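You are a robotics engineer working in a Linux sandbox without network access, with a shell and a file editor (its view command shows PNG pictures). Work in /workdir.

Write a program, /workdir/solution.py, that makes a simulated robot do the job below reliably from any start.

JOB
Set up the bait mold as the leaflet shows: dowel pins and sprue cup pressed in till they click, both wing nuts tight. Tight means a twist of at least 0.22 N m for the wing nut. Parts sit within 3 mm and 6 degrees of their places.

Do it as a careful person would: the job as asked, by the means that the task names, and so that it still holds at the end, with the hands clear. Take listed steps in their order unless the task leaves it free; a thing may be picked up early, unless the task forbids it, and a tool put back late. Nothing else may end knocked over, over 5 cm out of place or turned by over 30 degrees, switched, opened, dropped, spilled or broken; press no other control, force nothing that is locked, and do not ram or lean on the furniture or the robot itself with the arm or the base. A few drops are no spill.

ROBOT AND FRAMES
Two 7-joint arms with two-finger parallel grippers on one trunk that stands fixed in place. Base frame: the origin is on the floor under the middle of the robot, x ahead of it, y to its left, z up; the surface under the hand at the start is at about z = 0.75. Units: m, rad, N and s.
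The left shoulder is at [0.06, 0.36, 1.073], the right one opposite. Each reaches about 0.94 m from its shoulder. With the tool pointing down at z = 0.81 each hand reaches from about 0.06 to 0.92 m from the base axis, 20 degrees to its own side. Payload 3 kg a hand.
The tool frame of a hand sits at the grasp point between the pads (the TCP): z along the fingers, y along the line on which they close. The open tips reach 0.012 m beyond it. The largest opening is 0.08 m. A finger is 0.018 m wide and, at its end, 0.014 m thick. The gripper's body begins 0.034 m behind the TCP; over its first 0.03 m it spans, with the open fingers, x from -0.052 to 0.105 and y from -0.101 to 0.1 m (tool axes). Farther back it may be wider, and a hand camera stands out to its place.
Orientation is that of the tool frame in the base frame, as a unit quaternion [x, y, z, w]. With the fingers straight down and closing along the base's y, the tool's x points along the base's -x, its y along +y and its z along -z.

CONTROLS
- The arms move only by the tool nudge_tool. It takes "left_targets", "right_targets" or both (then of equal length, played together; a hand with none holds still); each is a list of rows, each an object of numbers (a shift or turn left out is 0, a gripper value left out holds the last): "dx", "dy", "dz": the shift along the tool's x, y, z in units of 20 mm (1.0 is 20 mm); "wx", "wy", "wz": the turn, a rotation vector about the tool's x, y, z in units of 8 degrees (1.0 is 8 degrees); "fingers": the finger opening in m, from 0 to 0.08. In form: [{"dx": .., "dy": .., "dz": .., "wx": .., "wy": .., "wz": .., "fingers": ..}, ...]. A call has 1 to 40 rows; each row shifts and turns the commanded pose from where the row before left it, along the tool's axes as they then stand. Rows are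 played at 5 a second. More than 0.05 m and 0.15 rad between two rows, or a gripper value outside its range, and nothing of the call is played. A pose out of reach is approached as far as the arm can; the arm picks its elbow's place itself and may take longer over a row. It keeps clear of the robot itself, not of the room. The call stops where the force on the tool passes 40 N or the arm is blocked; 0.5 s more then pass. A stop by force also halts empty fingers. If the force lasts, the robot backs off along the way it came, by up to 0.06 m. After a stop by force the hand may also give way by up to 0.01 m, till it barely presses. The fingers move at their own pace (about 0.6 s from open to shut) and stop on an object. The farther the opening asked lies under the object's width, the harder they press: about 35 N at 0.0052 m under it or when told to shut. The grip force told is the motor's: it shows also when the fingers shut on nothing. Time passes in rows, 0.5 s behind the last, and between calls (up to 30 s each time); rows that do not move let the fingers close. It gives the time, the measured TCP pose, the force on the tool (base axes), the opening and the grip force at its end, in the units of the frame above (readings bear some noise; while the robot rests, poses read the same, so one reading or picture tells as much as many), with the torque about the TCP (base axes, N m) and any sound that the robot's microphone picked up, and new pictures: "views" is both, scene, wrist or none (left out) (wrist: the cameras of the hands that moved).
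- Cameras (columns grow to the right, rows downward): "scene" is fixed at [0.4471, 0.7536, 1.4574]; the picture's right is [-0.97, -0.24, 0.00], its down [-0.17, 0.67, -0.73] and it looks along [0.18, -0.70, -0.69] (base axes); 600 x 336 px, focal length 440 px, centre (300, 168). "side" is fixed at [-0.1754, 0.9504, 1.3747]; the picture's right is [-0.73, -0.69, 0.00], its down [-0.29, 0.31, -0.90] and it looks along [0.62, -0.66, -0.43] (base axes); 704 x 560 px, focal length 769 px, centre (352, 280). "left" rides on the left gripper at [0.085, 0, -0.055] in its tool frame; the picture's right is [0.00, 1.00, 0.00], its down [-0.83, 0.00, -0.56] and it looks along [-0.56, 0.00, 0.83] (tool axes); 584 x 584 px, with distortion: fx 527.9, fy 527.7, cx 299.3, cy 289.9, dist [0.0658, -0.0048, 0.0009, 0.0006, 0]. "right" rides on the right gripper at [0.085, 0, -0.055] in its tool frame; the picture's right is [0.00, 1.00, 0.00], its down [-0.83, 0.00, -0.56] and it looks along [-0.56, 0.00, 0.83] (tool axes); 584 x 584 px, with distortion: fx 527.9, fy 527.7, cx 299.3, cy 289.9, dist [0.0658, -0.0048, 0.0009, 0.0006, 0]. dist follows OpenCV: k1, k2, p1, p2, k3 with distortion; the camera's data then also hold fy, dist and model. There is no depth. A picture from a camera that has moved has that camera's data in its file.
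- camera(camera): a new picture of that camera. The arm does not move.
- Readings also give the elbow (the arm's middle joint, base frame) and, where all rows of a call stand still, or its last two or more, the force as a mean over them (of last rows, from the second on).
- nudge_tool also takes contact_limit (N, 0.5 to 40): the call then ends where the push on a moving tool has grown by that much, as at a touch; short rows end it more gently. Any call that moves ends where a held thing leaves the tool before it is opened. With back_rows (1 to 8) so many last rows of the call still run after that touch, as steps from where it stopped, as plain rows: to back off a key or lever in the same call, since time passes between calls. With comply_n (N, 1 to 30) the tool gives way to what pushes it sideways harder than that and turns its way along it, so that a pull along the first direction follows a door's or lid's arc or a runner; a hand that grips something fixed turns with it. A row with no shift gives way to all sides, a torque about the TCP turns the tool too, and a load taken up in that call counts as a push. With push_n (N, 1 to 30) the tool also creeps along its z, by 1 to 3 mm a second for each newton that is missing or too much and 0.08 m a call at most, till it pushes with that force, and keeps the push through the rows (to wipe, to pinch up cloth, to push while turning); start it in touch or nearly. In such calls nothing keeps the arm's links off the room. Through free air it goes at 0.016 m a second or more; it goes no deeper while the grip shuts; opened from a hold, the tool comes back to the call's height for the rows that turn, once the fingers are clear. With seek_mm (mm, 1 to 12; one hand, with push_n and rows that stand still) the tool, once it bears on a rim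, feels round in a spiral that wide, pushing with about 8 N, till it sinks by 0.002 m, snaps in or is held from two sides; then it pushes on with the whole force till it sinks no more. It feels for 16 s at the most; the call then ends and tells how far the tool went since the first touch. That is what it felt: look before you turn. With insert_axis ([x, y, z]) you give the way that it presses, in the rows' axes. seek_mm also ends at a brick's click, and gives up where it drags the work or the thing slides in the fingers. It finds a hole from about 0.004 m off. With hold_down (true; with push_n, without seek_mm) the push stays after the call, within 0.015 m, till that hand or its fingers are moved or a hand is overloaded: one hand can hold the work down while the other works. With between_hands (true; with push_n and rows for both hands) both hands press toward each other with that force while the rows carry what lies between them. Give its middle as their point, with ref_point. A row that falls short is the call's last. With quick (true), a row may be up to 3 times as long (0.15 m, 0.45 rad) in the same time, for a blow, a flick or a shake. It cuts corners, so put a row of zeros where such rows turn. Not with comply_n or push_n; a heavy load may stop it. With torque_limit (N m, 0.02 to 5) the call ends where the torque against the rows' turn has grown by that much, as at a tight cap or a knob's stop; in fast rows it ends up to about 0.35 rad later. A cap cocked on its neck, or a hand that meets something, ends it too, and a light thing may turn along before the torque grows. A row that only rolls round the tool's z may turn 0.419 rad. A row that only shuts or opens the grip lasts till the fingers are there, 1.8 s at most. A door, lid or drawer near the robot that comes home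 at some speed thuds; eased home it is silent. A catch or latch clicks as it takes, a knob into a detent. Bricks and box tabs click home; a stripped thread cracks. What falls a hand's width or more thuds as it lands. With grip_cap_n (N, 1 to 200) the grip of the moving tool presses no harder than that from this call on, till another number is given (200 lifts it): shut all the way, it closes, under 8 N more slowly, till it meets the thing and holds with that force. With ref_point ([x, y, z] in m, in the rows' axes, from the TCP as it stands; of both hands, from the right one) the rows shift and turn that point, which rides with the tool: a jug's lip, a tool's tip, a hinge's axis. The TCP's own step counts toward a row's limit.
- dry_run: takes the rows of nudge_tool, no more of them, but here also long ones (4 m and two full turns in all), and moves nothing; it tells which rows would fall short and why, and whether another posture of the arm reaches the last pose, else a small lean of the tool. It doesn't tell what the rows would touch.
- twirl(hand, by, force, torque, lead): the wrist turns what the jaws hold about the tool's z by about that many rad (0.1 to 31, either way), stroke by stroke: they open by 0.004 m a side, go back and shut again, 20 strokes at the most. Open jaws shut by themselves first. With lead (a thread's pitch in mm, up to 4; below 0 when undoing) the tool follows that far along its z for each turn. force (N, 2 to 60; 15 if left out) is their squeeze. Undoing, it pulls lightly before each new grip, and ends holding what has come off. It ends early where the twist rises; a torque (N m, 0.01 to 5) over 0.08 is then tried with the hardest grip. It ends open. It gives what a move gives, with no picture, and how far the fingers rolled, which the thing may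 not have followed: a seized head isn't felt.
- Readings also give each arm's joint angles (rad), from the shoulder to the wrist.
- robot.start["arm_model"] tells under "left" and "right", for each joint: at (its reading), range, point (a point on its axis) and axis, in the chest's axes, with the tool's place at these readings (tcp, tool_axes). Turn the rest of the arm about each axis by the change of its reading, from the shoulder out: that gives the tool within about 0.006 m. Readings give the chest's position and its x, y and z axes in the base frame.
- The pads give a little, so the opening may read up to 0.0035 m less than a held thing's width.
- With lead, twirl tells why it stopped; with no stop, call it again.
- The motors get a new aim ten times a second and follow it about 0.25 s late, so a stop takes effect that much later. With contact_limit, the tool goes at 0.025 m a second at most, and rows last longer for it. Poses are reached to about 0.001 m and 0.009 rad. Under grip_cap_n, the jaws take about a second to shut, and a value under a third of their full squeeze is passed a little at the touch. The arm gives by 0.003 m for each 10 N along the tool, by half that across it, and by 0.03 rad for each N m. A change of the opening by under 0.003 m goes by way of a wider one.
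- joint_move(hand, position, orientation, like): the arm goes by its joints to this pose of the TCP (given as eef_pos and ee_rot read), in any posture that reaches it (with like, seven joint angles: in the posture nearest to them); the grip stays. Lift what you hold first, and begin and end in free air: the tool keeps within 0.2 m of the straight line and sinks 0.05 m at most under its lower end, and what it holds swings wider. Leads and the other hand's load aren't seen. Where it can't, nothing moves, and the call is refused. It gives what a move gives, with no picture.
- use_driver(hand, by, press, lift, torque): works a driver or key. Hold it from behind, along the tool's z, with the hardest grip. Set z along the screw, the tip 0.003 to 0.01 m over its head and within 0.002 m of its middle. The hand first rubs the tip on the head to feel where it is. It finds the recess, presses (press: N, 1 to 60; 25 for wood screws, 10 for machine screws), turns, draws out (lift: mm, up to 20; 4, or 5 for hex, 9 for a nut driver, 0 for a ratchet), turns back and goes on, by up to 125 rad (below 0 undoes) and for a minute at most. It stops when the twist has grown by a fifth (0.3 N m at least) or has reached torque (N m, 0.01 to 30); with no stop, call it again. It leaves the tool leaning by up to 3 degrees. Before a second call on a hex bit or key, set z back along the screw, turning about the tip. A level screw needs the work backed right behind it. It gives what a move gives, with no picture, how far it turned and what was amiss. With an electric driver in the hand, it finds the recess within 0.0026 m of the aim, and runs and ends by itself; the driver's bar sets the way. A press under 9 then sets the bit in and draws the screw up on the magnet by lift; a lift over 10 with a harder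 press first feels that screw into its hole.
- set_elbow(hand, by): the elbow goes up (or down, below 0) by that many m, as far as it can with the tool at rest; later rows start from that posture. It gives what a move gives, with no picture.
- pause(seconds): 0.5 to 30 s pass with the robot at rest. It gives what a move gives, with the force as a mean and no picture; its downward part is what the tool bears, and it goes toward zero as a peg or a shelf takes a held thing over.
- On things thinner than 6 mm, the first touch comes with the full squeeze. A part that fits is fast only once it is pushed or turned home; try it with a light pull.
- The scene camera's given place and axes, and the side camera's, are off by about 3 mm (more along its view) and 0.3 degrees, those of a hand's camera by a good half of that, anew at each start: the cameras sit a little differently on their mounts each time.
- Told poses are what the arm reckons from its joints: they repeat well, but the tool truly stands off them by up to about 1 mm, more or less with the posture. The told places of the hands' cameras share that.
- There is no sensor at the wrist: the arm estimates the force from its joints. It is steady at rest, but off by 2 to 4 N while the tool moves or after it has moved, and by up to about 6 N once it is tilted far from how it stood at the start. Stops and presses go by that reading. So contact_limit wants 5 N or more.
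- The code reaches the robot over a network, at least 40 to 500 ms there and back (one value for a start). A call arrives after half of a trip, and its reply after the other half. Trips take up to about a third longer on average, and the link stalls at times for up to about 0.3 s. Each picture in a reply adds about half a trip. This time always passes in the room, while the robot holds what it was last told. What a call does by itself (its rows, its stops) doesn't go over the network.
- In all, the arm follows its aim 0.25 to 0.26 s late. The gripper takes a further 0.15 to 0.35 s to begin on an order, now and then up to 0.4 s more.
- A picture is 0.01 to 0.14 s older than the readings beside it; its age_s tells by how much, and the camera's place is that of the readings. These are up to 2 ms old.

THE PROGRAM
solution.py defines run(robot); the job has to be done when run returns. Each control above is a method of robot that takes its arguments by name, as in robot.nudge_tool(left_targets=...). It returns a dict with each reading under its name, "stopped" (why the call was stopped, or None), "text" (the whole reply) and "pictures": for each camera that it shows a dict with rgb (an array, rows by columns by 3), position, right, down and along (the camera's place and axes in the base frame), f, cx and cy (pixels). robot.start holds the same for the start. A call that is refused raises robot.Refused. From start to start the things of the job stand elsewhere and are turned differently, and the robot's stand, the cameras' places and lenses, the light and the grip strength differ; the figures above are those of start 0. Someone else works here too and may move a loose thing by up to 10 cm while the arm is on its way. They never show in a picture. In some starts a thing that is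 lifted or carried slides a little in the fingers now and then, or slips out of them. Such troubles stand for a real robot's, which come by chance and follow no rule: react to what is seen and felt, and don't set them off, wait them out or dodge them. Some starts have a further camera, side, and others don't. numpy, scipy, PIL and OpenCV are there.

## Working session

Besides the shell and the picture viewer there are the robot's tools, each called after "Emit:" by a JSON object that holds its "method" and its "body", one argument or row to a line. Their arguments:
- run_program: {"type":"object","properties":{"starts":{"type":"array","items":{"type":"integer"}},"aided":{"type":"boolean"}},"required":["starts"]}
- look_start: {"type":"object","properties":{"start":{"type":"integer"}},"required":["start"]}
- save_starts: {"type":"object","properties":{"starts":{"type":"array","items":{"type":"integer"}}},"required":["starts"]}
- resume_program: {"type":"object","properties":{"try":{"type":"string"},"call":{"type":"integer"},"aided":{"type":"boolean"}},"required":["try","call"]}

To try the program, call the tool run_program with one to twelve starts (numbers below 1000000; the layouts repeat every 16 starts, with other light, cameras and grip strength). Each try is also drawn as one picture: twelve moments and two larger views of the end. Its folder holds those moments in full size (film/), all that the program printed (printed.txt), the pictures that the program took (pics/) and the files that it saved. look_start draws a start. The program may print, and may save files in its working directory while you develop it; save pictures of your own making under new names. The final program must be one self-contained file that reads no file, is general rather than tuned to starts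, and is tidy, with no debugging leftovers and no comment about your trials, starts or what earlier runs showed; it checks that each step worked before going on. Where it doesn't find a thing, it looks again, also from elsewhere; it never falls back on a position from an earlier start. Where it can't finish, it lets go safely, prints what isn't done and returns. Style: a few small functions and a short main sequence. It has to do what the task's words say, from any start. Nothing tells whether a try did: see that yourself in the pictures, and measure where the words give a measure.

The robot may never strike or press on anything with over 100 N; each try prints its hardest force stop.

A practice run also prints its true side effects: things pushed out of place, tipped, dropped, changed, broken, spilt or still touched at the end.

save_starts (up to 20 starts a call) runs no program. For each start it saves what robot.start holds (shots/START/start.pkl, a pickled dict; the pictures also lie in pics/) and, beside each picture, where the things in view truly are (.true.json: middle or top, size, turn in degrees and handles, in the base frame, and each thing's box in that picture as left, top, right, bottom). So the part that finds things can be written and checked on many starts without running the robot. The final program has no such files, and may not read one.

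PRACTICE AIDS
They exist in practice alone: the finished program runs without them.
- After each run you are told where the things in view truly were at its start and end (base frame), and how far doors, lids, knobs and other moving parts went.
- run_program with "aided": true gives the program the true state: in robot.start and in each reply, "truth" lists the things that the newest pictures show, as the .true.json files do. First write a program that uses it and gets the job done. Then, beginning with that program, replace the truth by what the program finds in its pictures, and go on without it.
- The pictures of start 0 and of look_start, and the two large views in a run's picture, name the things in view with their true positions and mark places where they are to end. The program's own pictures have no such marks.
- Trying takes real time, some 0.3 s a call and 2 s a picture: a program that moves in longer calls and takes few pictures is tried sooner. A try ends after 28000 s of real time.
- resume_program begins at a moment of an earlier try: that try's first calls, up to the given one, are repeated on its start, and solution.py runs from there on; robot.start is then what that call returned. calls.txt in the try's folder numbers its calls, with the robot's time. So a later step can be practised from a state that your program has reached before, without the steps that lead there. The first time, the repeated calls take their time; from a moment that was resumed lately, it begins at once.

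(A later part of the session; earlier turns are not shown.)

```bash
cd /workdir && ls && cat build.sh && wc -l solution.py final.py
```

```text
build.sh
dev
final.py
last.sh
mont.py
pics
runs
shots
solution.py
start0
tab.py
v
cd /workdir; cat dev/p1.py dev/p1b.py dev/p2.py dev/p2b.py dev/p3.py dev/p4.py dev/p5.py dev/p6.py > final.py
if [ "$1" = final ]; then cp final.py solution.py; else cat final.py dev/dbg.py $1 > solution.py; fi
python3 -m pyflakes final.py 2>/dev/null; python3 -c "
import time; t=time.time(); exec(open('final.py').read()); print('loads in %.1fs'%(time.time()-t))"; wc -l final.py
  1569 solution.py
  1490 final.py
  3059 total
```

Emit:
{"method": "run_program", "body": {
  "starts": [108,109,110,111,112,113,114,115]
}}

```text
start 108: the program ran to its end; ended at 951 s after 434 calls; force stops 0; side effects: none; picture: runs/025_start108/film.png
truly, at the start (base frame, m): thick core rod middle [0.638, 0.284, 0.777], turned -90.0 degrees; thin core rod middle [0.638, 0.328, 0.776], turned -90.0 degrees; thin core rod middle [0.638, 0.196, 0.776], turned -90.0 degrees; thick core rod middle [0.638, 0.24, 0.777], turned -90.0 degrees; mold top middle [0.804, 0.136, 0.781], turned -90.0 degrees; dowel pin middle [0.786, -0.11, 0.772], turned 120.0 degrees; dowel pin middle [0.514, 0.118, 0.762], turned -51.0 degrees; wing nut middle [0.817, -0.167, 0.771], turned 42.0 degrees; wing nut middle [0.525, 0.005, 0.763], turned -166.0 degrees; sprue cup middle [0.517, -0.101, 0.764], turned 167.0 degrees; bait mold middle [0.641, 0.05, 0.786], turned -90.0 degrees; mold work board middle [0.683, 0.05, 0.762], turned -90.0 degrees
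truly, at the end (base frame, m): thick core rod middle [0.618, 0.1, 0.786], turned -90.0 degrees; thin core rod middle [0.619, 0.066, 0.786], turned -90.0 degrees; thin core rod middle [0.619, 0.033, 0.786], turned -91.0 degrees; thick core rod middle [0.619, -0.002, 0.786], turned -90.0 degrees; mold top middle [0.639, 0.049, 0.804], turned -90.0 degrees; dowel pin middle [0.662, -0.03, 0.786], turned 149.0 degrees; dowel pin middle [0.661, 0.13, 0.785], turned -25.0 degrees; wing nut middle [0.63, 0.129, 0.811], turned 54.0 degrees; wing nut middle [0.631, -0.031, 0.811], turned -111.0 degrees; sprue cup middle [0.663, 0.05, 0.804], turned 75.0 degrees
left wing nut: the wing nut is not where it was
The mold is set up.
clock 950.9 calls 434 pics 80 MB 341

start 109: the program ran to its end; ended at 920 s after 441 calls; force stops 0; side effects: none; picture: runs/025_start109/film.png
truly, at the start (base frame, m): thick core rod middle [0.538, 0.284, 0.777], turned -90.0 degrees; thin core rod middle [0.538, 0.328, 0.776], turned -90.0 degrees; thin core rod middle [0.538, 0.196, 0.776], turned -90.0 degrees; thick core rod middle [0.538, 0.24, 0.777], turned -90.0 degrees; mold top middle [0.657, 0.11, 0.786], turned 77.0 degrees; dowel pin middle [0.5, -0.084, 0.772], turned 135.0 degrees; dowel pin middle [0.496, -0.247, 0.772], turned 88.0 degrees; wing nut middle [0.424, -0.181, 0.761], turned -71.0 degrees; wing nut middle [0.407, 0.02, 0.761], turned -90.0 degrees; sprue cup middle [0.444, 0.137, 0.774], turned -109.0 degrees; bait mold middle [0.541, 0.05, 0.786], turned -90.0 degrees; mold work board middle [0.583, 0.05, 0.762], turned -90.0 degrees; leaflet middle [0.87, 0.125, 0.883], turned -92.0 degrees
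truly, at the end (base frame, m): thick core rod middle [0.518, 0.101, 0.786], turned -90.0 degrees; thin core rod middle [0.519, 0.067, 0.786], turned -90.0 degrees; thin core rod middle [0.519, 0.033, 0.786], turned -90.0 degrees; thick core rod middle [0.518, -0.001, 0.786], turned -90.0 degrees; mold top middle [0.538, 0.05, 0.804], turned -90.0 degrees; dowel pin middle [0.561, -0.03, 0.785], turned 162.0 degrees; dowel pin middle [0.561, 0.13, 0.785], turned 124.0 degrees; wing nut middle [0.53, 0.13, 0.811], turned -125.0 degrees; wing nut middle [0.53, -0.03, 0.811], turned 138.0 degrees; sprue cup middle [0.562, 0.05, 0.804], turned -98.0 degrees
left wing nut: the fingers did not close on the wing nut
left wing nut: the wing nut slipped out of the fingers
The mold is set up.
clock 920.3 calls 441 pics 80 MB 349

start 110: the program ran to its end; ended at 2171 s after 1000 calls; force stops 0; side effects: none; picture: runs/025_start110/film.png
truly, at the start (base frame, m): thick core rod middle [0.588, 0.134, 0.777], turned -90.0 degrees; thin core rod middle [0.588, 0.178, 0.776], turned -90.0 degrees; thin core rod middle [0.588, 0.046, 0.776], turned -90.0 degrees; thick core rod middle [0.588, 0.09, 0.777], turned -90.0 degrees; mold top middle [0.728, -0.1, 0.786], turned -90.0 degrees; dowel pin middle [0.45, -0.212, 0.762], turned -47.0 degrees; dowel pin middle [0.708, -0.243, 0.772], turned -98.0 degrees; wing nut middle [0.5, -0.209, 0.771], turned -89.0 degrees; wing nut middle [0.657, -0.434, 0.761], turned -9.0 degrees; sprue cup middle [0.446, -0.071, 0.764], turned -178.0 degrees; bait mold middle [0.591, -0.1, 0.786], turned -90.0 degrees; mold work board middle [0.633, -0.1, 0.762], turned -90.0 degrees
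truly, at the end (base frame, m): thick core rod middle [0.52, 0.118, 0.768], turned 15.0 degrees; thin core rod middle [0.569, -0.083, 0.786], turned -90.0 degrees; thin core rod middle [0.568, -0.117, 0.786], turned -91.0 degrees; thick core rod middle [0.568, -0.151, 0.786], turned -90.0 degrees; mold top middle [0.728, -0.1, 0.786], turned -90.0 degrees; dowel pin middle [0.611, -0.02, 0.785], turned -60.0 degrees; dowel pin middle [0.611, -0.18, 0.785], turned -55.0 degrees; wing nut middle [0.5, -0.209, 0.771], turned -89.0 degrees; wing nut middle [0.657, -0.434, 0.761], turned -9.0 degrees; sprue cup middle [0.446, -0.071, 0.764], turned -178.0 degrees
left thick core rod: the left thick core rod does not come to lie handily
left thick core rod: the left thick core rod does not come to lie handily
left thick core rod: the left thick core rod does not come to lie handily
left thick core rod: the left thick core rod does not come to lie handily
left thick core rod: the left thick core rod does not come to lie handily
left thick core rod: the left thick core rod does not come to lie handily
left thick core rod: the left thick core rod does not come to lie handily
left thick core rod: the left thick core rod does not come to lie handily
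Stopped: gave up on the left thick core rod
Not done: left thick core rod, mold top, right wing nut, left wing nut, sprue cup
clock 2170.5 calls 1000 pics 186 MB 345

start 111: the program ran to its end; ended at 1044 s after 423 calls; force stops 0; side effects: none; picture: runs/025_start111/film.png
truly, at the start (base frame, m): thick core rod middle [0.638, 0.234, 0.777], turned -90.0 degrees; thin core rod middle [0.638, 0.278, 0.776], turned -90.0 degrees; thin core rod middle [0.638, 0.146, 0.776], turned -90.0 degrees; thick core rod middle [0.638, 0.19, 0.777], turned -90.0 degrees; mold top middle [0.795, 0.109, 0.784], turned 84.0 degrees; dowel pin middle [0.825, -0.182, 0.772], turned -117.0 degrees; dowel pin middle [0.714, -0.248, 0.772], turned -121.0 degrees; wing nut middle [0.747, -0.132, 0.771], turned 100.0 degrees; wing nut middle [0.544, -0.163, 0.771], turned -19.0 degrees; sprue cup middle [0.598, -0.285, 0.774], turned -79.0 degrees; bait mold middle [0.641, 0.0, 0.786], turned -90.0 degrees; mold work board middle [0.683, 0.0, 0.762], turned -90.0 degrees
truly, at the end (base frame, m): thick core rod middle [0.618, 0.051, 0.786], turned -90.0 degrees; thin core rod middle [0.618, 0.017, 0.786], turned -89.0 degrees; thin core rod middle [0.618, -0.017, 0.786], turned -91.0 degrees; thick core rod middle [0.619, -0.051, 0.786], turned -89.0 degrees; mold top middle [0.638, 0.0, 0.804], turned -90.0 degrees; dowel pin middle [0.661, 0.08, 0.785], turned -100.0 degrees; dowel pin middle [0.661, -0.08, 0.785], turned -78.0 degrees; wing nut middle [0.63, 0.08, 0.811], turned 47.0 degrees; wing nut middle [0.63, -0.08, 0.811], turned 33.0 degrees; sprue cup middle [0.662, 0.0, 0.804], turned -155.0 degrees
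The mold is set up.
clock 1043.6 calls 423 pics 71 MB 334

start 112: the program ran to its end; ended at 565 s after 240 calls; force stops 0; side effects: none; picture: runs/025_start112/film.png
truly, at the start (base frame, m): thick core rod middle [0.588, 0.334, 0.777], turned -90.0 degrees; thin core rod middle [0.588, 0.378, 0.776], turned -90.0 degrees; thin core rod middle [0.588, 0.246, 0.776], turned -90.0 degrees; thick core rod middle [0.588, 0.29, 0.777], turned -90.0 degrees; mold top middle [0.717, 0.185, 0.784], turned -93.0 degrees; dowel pin middle [0.452, 0.081, 0.762], turned -112.0 degrees; dowel pin middle [0.5, 0.166, 0.772], turned 58.0 degrees; wing nut middle [0.642, -0.192, 0.771], turned 90.0 degrees; wing nut middle [0.476, -0.104, 0.761], turned 122.0 degrees; sprue cup middle [0.749, -0.108, 0.774], turned 132.0 degrees; bait mold middle [0.591, 0.1, 0.786], turned -90.0 degrees; mold work board middle [0.633, 0.1, 0.762], turned -90.0 degrees
truly, at the end (base frame, m): thick core rod middle [0.569, 0.151, 0.786], turned -90.0 degrees; thin core rod middle [0.568, 0.117, 0.786], turned -89.0 degrees; thin core rod middle [0.568, 0.083, 0.786], turned -89.0 degrees; thick core rod middle [0.568, 0.048, 0.786], turned -90.0 degrees; mold top middle [0.588, 0.1, 0.804], turned -90.0 degrees; dowel pin middle [0.611, 0.02, 0.785], turned -113.0 degrees; dowel pin middle [0.611, 0.18, 0.785], turned 85.0 degrees; wing nut middle [0.642, -0.192, 0.771], turned 90.0 degrees; wing nut middle [0.476, -0.104, 0.761], turned 122.0 degrees; sprue cup middle [0.749, -0.108, 0.774], turned 132.0 degrees
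right wing nut: there is no way to take hold of the wing nut
right wing nut: there is no way to take hold of the wing nut
right wing nut: there is no way to take hold of the wing nut
right wing nut: there is no way to take hold of the wing nut
right wing nut: there is no way to take hold of the wing nut
right wing nut: there is no way to take hold of the wing nut
right wing nut: there is no way to take hold of the wing nut
right wing nut: there is no way to take hold of the wing nut
Stopped: gave up on the right wing nut
Not done: right wing nut, left wing nut, sprue cup
clock 564.9 calls 240 pics 70 MB 349

start 113: the program ran to its end; ended at 1136 s after 449 calls; force stops 0; side effects: none; picture: runs/025_start113/film.png
truly, at the start (base frame, m): thick core rod middle [0.688, 0.134, 0.777], turned -90.0 degrees; thin core rod middle [0.688, 0.178, 0.776], turned -90.0 degrees; thin core rod middle [0.688, 0.046, 0.776], turned -90.0 degrees; thick core rod middle [0.688, 0.09, 0.777], turned -90.0 degrees; mold top middle [0.828, -0.1, 0.786], turned -90.0 degrees; dowel pin middle [0.613, -0.291, 0.772], turned -112.0 degrees; dowel pin middle [0.789, -0.376, 0.772], turned 75.0 degrees; wing nut middle [0.566, -0.052, 0.757], turned 108.0 degrees; wing nut middle [0.569, -0.153, 0.761], turned 87.0 degrees; sprue cup middle [0.579, -0.083, 0.764], turned -143.0 degrees; bait mold middle [0.691, -0.1, 0.786], turned -90.0 degrees; mold work board middle [0.733, -0.1, 0.762], turned -90.0 degrees
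truly, at the end (base frame, m): thick core rod middle [0.668, -0.049, 0.786], turned -90.0 degrees; thin core rod middle [0.668, -0.083, 0.786], turned -89.0 degrees; thin core rod middle [0.668, -0.116, 0.786], turned -90.0 degrees; thick core rod middle [0.668, -0.151, 0.786], turned -90.0 degrees; mold top middle [0.688, -0.1, 0.804], turned -90.0 degrees; dowel pin middle [0.711, -0.18, 0.785], turned -134.0 degrees; dowel pin middle [0.711, -0.02, 0.785], turned 131.0 degrees; wing nut middle [0.68, -0.02, 0.811], turned 70.0 degrees; wing nut middle [0.68, -0.18, 0.811], turned 112.0 degrees; sprue cup middle [0.712, -0.1, 0.804], turned 110.0 degrees
The mold is set up.
clock 1136.2 calls 449 pics 79 MB 345

start 114: the program ran to its end; ended at 1509 s after 420 calls; force stops 0; side effects: none; picture: runs/025_start114/film.png
truly, at the start (base frame, m): thick core rod middle [0.638, 0.284, 0.777], turned -90.0 degrees; thin core rod middle [0.638, 0.328, 0.776], turned -90.0 degrees; thin core rod middle [0.638, 0.196, 0.776], turned -90.0 degrees; thick core rod middle [0.638, 0.24, 0.777], turned -90.0 degrees; mold top middle [0.778, 0.05, 0.786], turned -90.0 degrees; dowel pin middle [0.822, -0.168, 0.772], turned -101.0 degrees; dowel pin middle [0.759, -0.243, 0.772], turned 115.0 degrees; wing nut middle [0.547, 0.109, 0.771], turned 35.0 degrees; wing nut middle [0.678, -0.27, 0.761], turned 27.0 degrees; sprue cup middle [0.566, 0.064, 0.774], turned 106.0 degrees; bait mold middle [0.641, 0.05, 0.786], turned -90.0 degrees; mold work board middle [0.683, 0.05, 0.762], turned -90.0 degrees
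truly, at the end (base frame, m): thick core rod middle [0.619, 0.101, 0.786], turned -90.0 degrees; thin core rod middle [0.619, 0.067, 0.786], turned -90.0 degrees; thin core rod middle [0.619, 0.034, 0.786], turned -90.0 degrees; thick core rod middle [0.619, -0.001, 0.786], turned -90.0 degrees; mold top middle [0.638, 0.05, 0.804], turned -90.0 degrees; dowel pin middle [0.661, -0.03, 0.785], turned -50.0 degrees; dowel pin middle [0.661, 0.13, 0.785], turned 180.0 degrees; wing nut middle [0.63, -0.03, 0.811], turned -88.0 degrees; wing nut middle [0.614, 0.108, 0.807], turned -78.0 degrees; sprue cup middle [0.725, 0.187, 0.774], turned 82.0 degrees
left wing nut: the fingers did not close on the wing nut
left wing nut: there is no way to take hold of the wing nut
left wing nut: there is no way to take hold of the wing nut
left wing nut: the fingers did not close on the wing nut
left wing nut: the wing nut slipped out of the fingers
left wing nut: no wing nut is to be found
left wing nut: no wing nut is to be found
left wing nut: no wing nut is to be found
Stopped: gave up on the left wing nut
Not done: left wing nut, sprue cup
clock 1508.9 calls 420 pics 145 MB 333

start 115: the program ran to its end; ended at 894 s after 416 calls; force stops 1, the hardest at 40 N; side effects: none; picture: runs/025_start115/film.png
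truly, at the start (base frame, m): thick core rod middle [0.638, 0.234, 0.777], turned -90.0 degrees; thin core rod middle [0.638, 0.278, 0.776], turned -90.0 degrees; thin core rod middle [0.638, 0.146, 0.776], turned -90.0 degrees; thick core rod middle [0.638, 0.19, 0.777], turned -90.0 degrees; mold top middle [0.731, -0.325, 0.777], turned -135.0 degrees; dowel pin middle [0.517, -0.182, 0.762], turned 162.0 degrees; dowel pin middle [0.776, -0.133, 0.772], turned 40.0 degrees; wing nut middle [0.558, -0.299, 0.771], turned 5.0 degrees; wing nut middle [0.846, -0.145, 0.761], turned -86.0 degrees; sprue cup middle [0.529, -0.071, 0.764], turned -106.0 degrees; bait mold middle [0.641, 0.0, 0.786], turned -90.0 degrees; mold work board middle [0.683, 0.0, 0.762], turned -90.0 degrees
truly, at the end (base frame, m): thick core rod middle [0.618, 0.052, 0.786], turned -90.0 degrees; thin core rod middle [0.619, 0.018, 0.786], turned -89.0 degrees; thin core rod middle [0.618, -0.016, 0.786], turned -91.0 degrees; thick core rod middle [0.618, -0.05, 0.786], turned -90.0 degrees; mold top middle [0.638, 0.001, 0.804], turned -90.0 degrees; dowel pin middle [0.661, 0.081, 0.785], turned 148.0 degrees; dowel pin middle [0.661, -0.079, 0.785], turned 70.0 degrees; wing nut middle [0.63, 0.081, 0.811], turned 58.0 degrees; wing nut middle [0.63, -0.079, 0.811], turned -61.0 degrees; sprue cup middle [0.662, 0.001, 0.804], turned -127.0 degrees
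mold top: the mold top slipped out of the fingers
The mold is set up.
clock 894.4 calls 416 pics 78 MB 346
```

```bash
cd /workdir; cat dev/p1.py dev/p1b.py
```

```text
"""Sets up the bait mold: dowel pins, core rods, top, wing nuts, sprue cup.

Things are found by matching the edges of their shapes to the hand cameras' pictures.
Lengths are in mm and angles in degrees; a pose is a 4 x 4 matrix in the base frame.
"""
import collections
import copy
import functools
import itertools

import cv2
import numpy as np
from numpy.linalg import inv, norm
from scipy.spatial import ConvexHull
from scipy.spatial.transform import Rotation


class Trouble(Exception):
    """A step did not work."""


# ---------------------------------------------------------------- geometry

def shift(x=0.0, y=0.0, z=0.0):
    pose = np.eye(4)
    pose[:3, 3] = x, y, z
    return pose


def turn(x=0.0, y=0.0, z=0.0):
    """The pose that turns by the rotation vector (x, y, z)."""
    pose = np.eye(4)
    pose[:3, :3] = cv2.Rodrigues(np.radians([x, y, z]))[0]
    return pose


def place(pose):
    return pose[..., :3, 3]


def rotation_vector(pose):
    return Rotation.from_matrix(pose[:3, :3]).as_rotvec(degrees=True)


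def moved(pose, points):
    return np.asarray(points, float) @ pose[:3, :3].T + place(pose)


def stepped(pose, step):
    """The pose shifted by step[:3] and turned about its own origin by step[3:], in base axes."""
    return shift(*(place(pose) + step[:3])) @ turn(*step[3:]) @ shift(*-place(pose)) @ pose


def step_between(first, second):
    return np.r_[place(second) - place(first), rotation_vector(second @ inv(first))]


def tilt(direction):
    """The angle between a unit vector and the vertical."""
    return np.degrees(np.arccos(np.clip(direction[..., 2], -1, 1)))


def box(xs, ys, zs):
    return np.array(list(itertools.product(xs, ys, zs)), float)


def circle(x, y, z, radius, sides=24):
    angles = np.linspace(0, 2 * np.pi, sides + 1)
    return np.c_[x + radius * np.cos(angles), y + radius * np.sin(angles), z + 0 * angles]


def lathe(*profile, x=0, y=0):
    """The corners of a body turned about z from (radius, height) pairs."""
    return np.vstack([circle(x, y, z, radius)[1:] for radius, z in profile])


def crossing(planes, origins, directions):
    """Where rays enter and leave a convex solid, in lengths of their directions."""
    outside = origins @ planes[:, :3].T + planes[:, 3]
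    rate = directions @ planes[:, :3].T
    along = -outside / np.where(abs(rate) < 1e-9, 1e-9, rate)
    entering = rate <= -1e-9
    return np.where(entering, along, -np.inf).max(-1), np.where(entering, np.inf, along).min(-1)


class Shape:
    """A body of convex solids. Marks are lines on its faces, as (corners, face normal)."""

    def __init__(self, solids, marks=(), spacing=1.5):
        self.solids = solids
        self.corners = np.vstack(solids)
        hulls = [ConvexHull(solid) for solid in solids]
        self.planes = [np.unique(hull.equations.round(5), axis=0) for hull in hulls]
        edges = [(a, b, up, up, True) for line, up in marks for a, b in zip(line, line[1:])]
        for hull in hulls:
            normals = hull.equations[:, :3]
            for (face, corner), other in np.ndenumerate(hull.neighbors):
                bend = normals[face] @ normals[other]
                if face < other and bend < 0.9999:
                    ends = hull.points[np.delete(hull.simplices[face], corner)]
                    edges.append((*ends, normals[face], normals[other], bend < 0.8))
        samples = []
        for a, b, first, second, sharp in edges:
            run = np.subtract(b, a)
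            count = int(norm(run) / spacing) + 1
            samples += [[*(a + run * (i + 0.5) / count), *run / count, *first, *second, sharp]
                        for i in range(count)]
        self.points, self.runs, self.first, self.second, sharp = np.hsplit(np.array(samples), [3, 6, 9, 12])
        self.sharp = sharp[:, 0] > 0

    def skin(self, spacing):
        """Points all over the surface."""
        points = []
        for solid in self.solids:
            for corners in solid[ConvexHull(solid).simplices]:
                sides = norm(np.roll(corners, 1, 0) - np.roll(corners, 2, 0), axis=1)
                a, b, c = corners[np.argsort(-sides)]
                for share in np.linspace(0, 1, int(norm(a - c) / spacing) + 2):
                    ends = np.array([a, b]) * (1 - share) + c * share
                    points.append(np.linspace(*ends, int(norm(ends[1] - ends[0]) / spacing) + 2))
        return np.unique(np.vstack(points).round(1), axis=0)

    def outline(self, eye):
        """The pieces of edge that show from a point: their middles and their runs."""
        sight = self.points - eye
        first, second = (sight * self.first).sum(1) < 0, (sight * self.second).sum(1) < 0
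        shown = np.flatnonzero((first != second) | (self.sharp & first))
        for planes in self.planes if len(self.planes) > 1 else ():
            enter, leave = crossing(planes + [0, 0, 0, 0.05], eye, sight[shown])
            shown = shown[enter >= np.minimum(leave, 1)]
        return self.points[shown], self.runs[shown]


# ---------------------------------------------------------------- the things

UP, DOWN = (0, 0, 1), (0, 0, -1)


def hole(x, y, z, radius, facing=UP):
    return circle(x, y, z, radius), facing


def wing(side):
    profile = [(7.7, 2.5), (13.3, 4.6), (18.9, 12), (19.4, 14.3), (18.5, 19), (16.5, 21), (11.5, 20), (6.5, 10.8)]
    return np.array([(side * x, y, z) for x, z in profile for y in (-1.75, 1.75)])


def rod(collar, shaft):
    """A core rod along x, with the middle of its handle at the origin."""
    tip = 69.3
    sections = [((7.6, -10.5), (7.6, 10.8)), ((collar, 20.2), (collar, 24)),
                ((shaft, 10.5), (shaft, tip - shaft), (0.7 * shaft, tip - 0.3 * shaft), (0.2 * shaft, tip))]
    return Shape([moved(turn(y=90), lathe(*section)) for section in sections], spacing=2)


def groove(xs, ys):
    return box(xs, ys, (0,))[[0, 1, 3, 2, 0]], UP


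DOWELS, STUDS, SPRUE = ((23, -80), (23, 80)), ((-8, -80), (-8, 80)), (24, 0)
MOLD = Shape([box((-34.8, 34.8), (-94.8, 94.8), (-19, 0))] + [lathe((3.9, 0), (3.9, 26), x=x, y=y) for x, y in STUDS],
             [hole(x, y, 0, 4.9) for x, y in DOWELS] + [groove((26.9, 31.2), (-54, 54))]
             + [(box((-19, 16), (y + side * half,), (0,)), UP)
                for y, half in ((-51, 7.2), (-17, 5.7), (17, 5.7), (51, 7.2)) for side in (-1, 1)], spacing=3)
TOP = Shape([box((-34.8, 34.8), (-94.8, 94.8), (0, 14)), box((-14.5, -1.8), (-24.8, 24.8), (14, 35.3))],
            [hole(x, y, 14, 4.9) for x, y in DOWELS] + [hole(x, y, 14, 4.4) for x, y in STUDS]
            + [hole(*SPRUE, 14, 5.9)], spacing=3)
PIN = Shape([lathe((3.85, -12.5), (4.85, -11.5), (4.85, 11.5), (3.85, 12.5))])
CUP = Shape([lathe((5.8, 0), (5.8, 10)), lathe((9.8, 10), (11.5, 28))], [hole(0, 0, 28, 3.9)])
NUT = Shape([lathe((8.4, 0), (6.85, 11)), wing(1), wing(-1)], [hole(0, 0, 11, 4.25), hole(0, 0, 0, 4.25, DOWN)])
THICK_ROD, THIN_ROD = rod(8.2, 5.5), rod(6.8, 4)
ROD_HANDLE = Shape(THIN_ROD.solids[:1])
LEAFLET = Shape([np.vstack([box((0, 193), (-210, 210), (0,)), box((193,), (-210, 210), (265,))])], spacing=10)


def blocks(*sizes):
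    """Blocks that stand on the work board, each as (x, y, half length, half width, top)."""
    return Shape([box((x - long, x + long), (y - wide, y + wide), (-26, top)) for x, y, long, wide, top in sizes],
                 spacing=10)


# The work board and what is fixed to it, in the frame that the mold has at its place on the board.
TABLE_LEVEL, BOARD_LEVEL = -36.3, -26.3
BOARD = Shape([box((-100, 190), (-310, 310), (TABLE_LEVEL, BOARD_LEVEL))], spacing=10)
PLATE = blocks((3.5, 0, 44, 112, -18.5))
PADS = blocks((-50, -235, 10, 10, -18), (-50, -180, 10, 10, -18), (105, -190, 10, 10, -17),
              (20, -255, 2.5, 2.5, -20.5), (20, -185, 2.5, 2.5, -20.5))
# The rods' near rail is drawn thin where it passes between their handles and collars.
RACKS = blocks((140, -68, 40, 3, -18), (140, 68, 40, 3, -18), (-13, 212, 1.2, 90, -14.3), (30, 212, 4, 90, -14.3),
               *[(-13, y, 4, 6, -14.3) for y in (128, 296)],
               *[(x, y, 4, 12.5, -11.3) for x in (-13, 30) for y in (168, 212, 256)])


def fingers(closed, opened):
    """The room that the fingers take up between two openings, in the tool frame."""
    finger = np.vstack([box((-9, 9), (closed / 2, opened / 2 + 14), (12,)),
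                        box((-11, 11), (closed / 2, opened / 2 + 27), (-34,))])
    return Shape([finger, finger * [1, -1, 1]], spacing=50)


# The gripper's body, its camera and the wrist, with some room to spare.
WRIST = Shape([box((-34, 34), (-107, 107), (-110, -30)), box((-56, 0), (-33, 33), (-90, -45)),
               box((0, 117), (-33, 33), (-92, -48)), lathe((62, -96), (62, -290))], spacing=50)


@functools.cache
def hand_points(closed, opened):
    fine = WRIST.skin(6)
    return np.vstack([fingers(closed, opened).skin(3.5), fine[fine[:, 2] > -60], WRIST.skin(13)])
```

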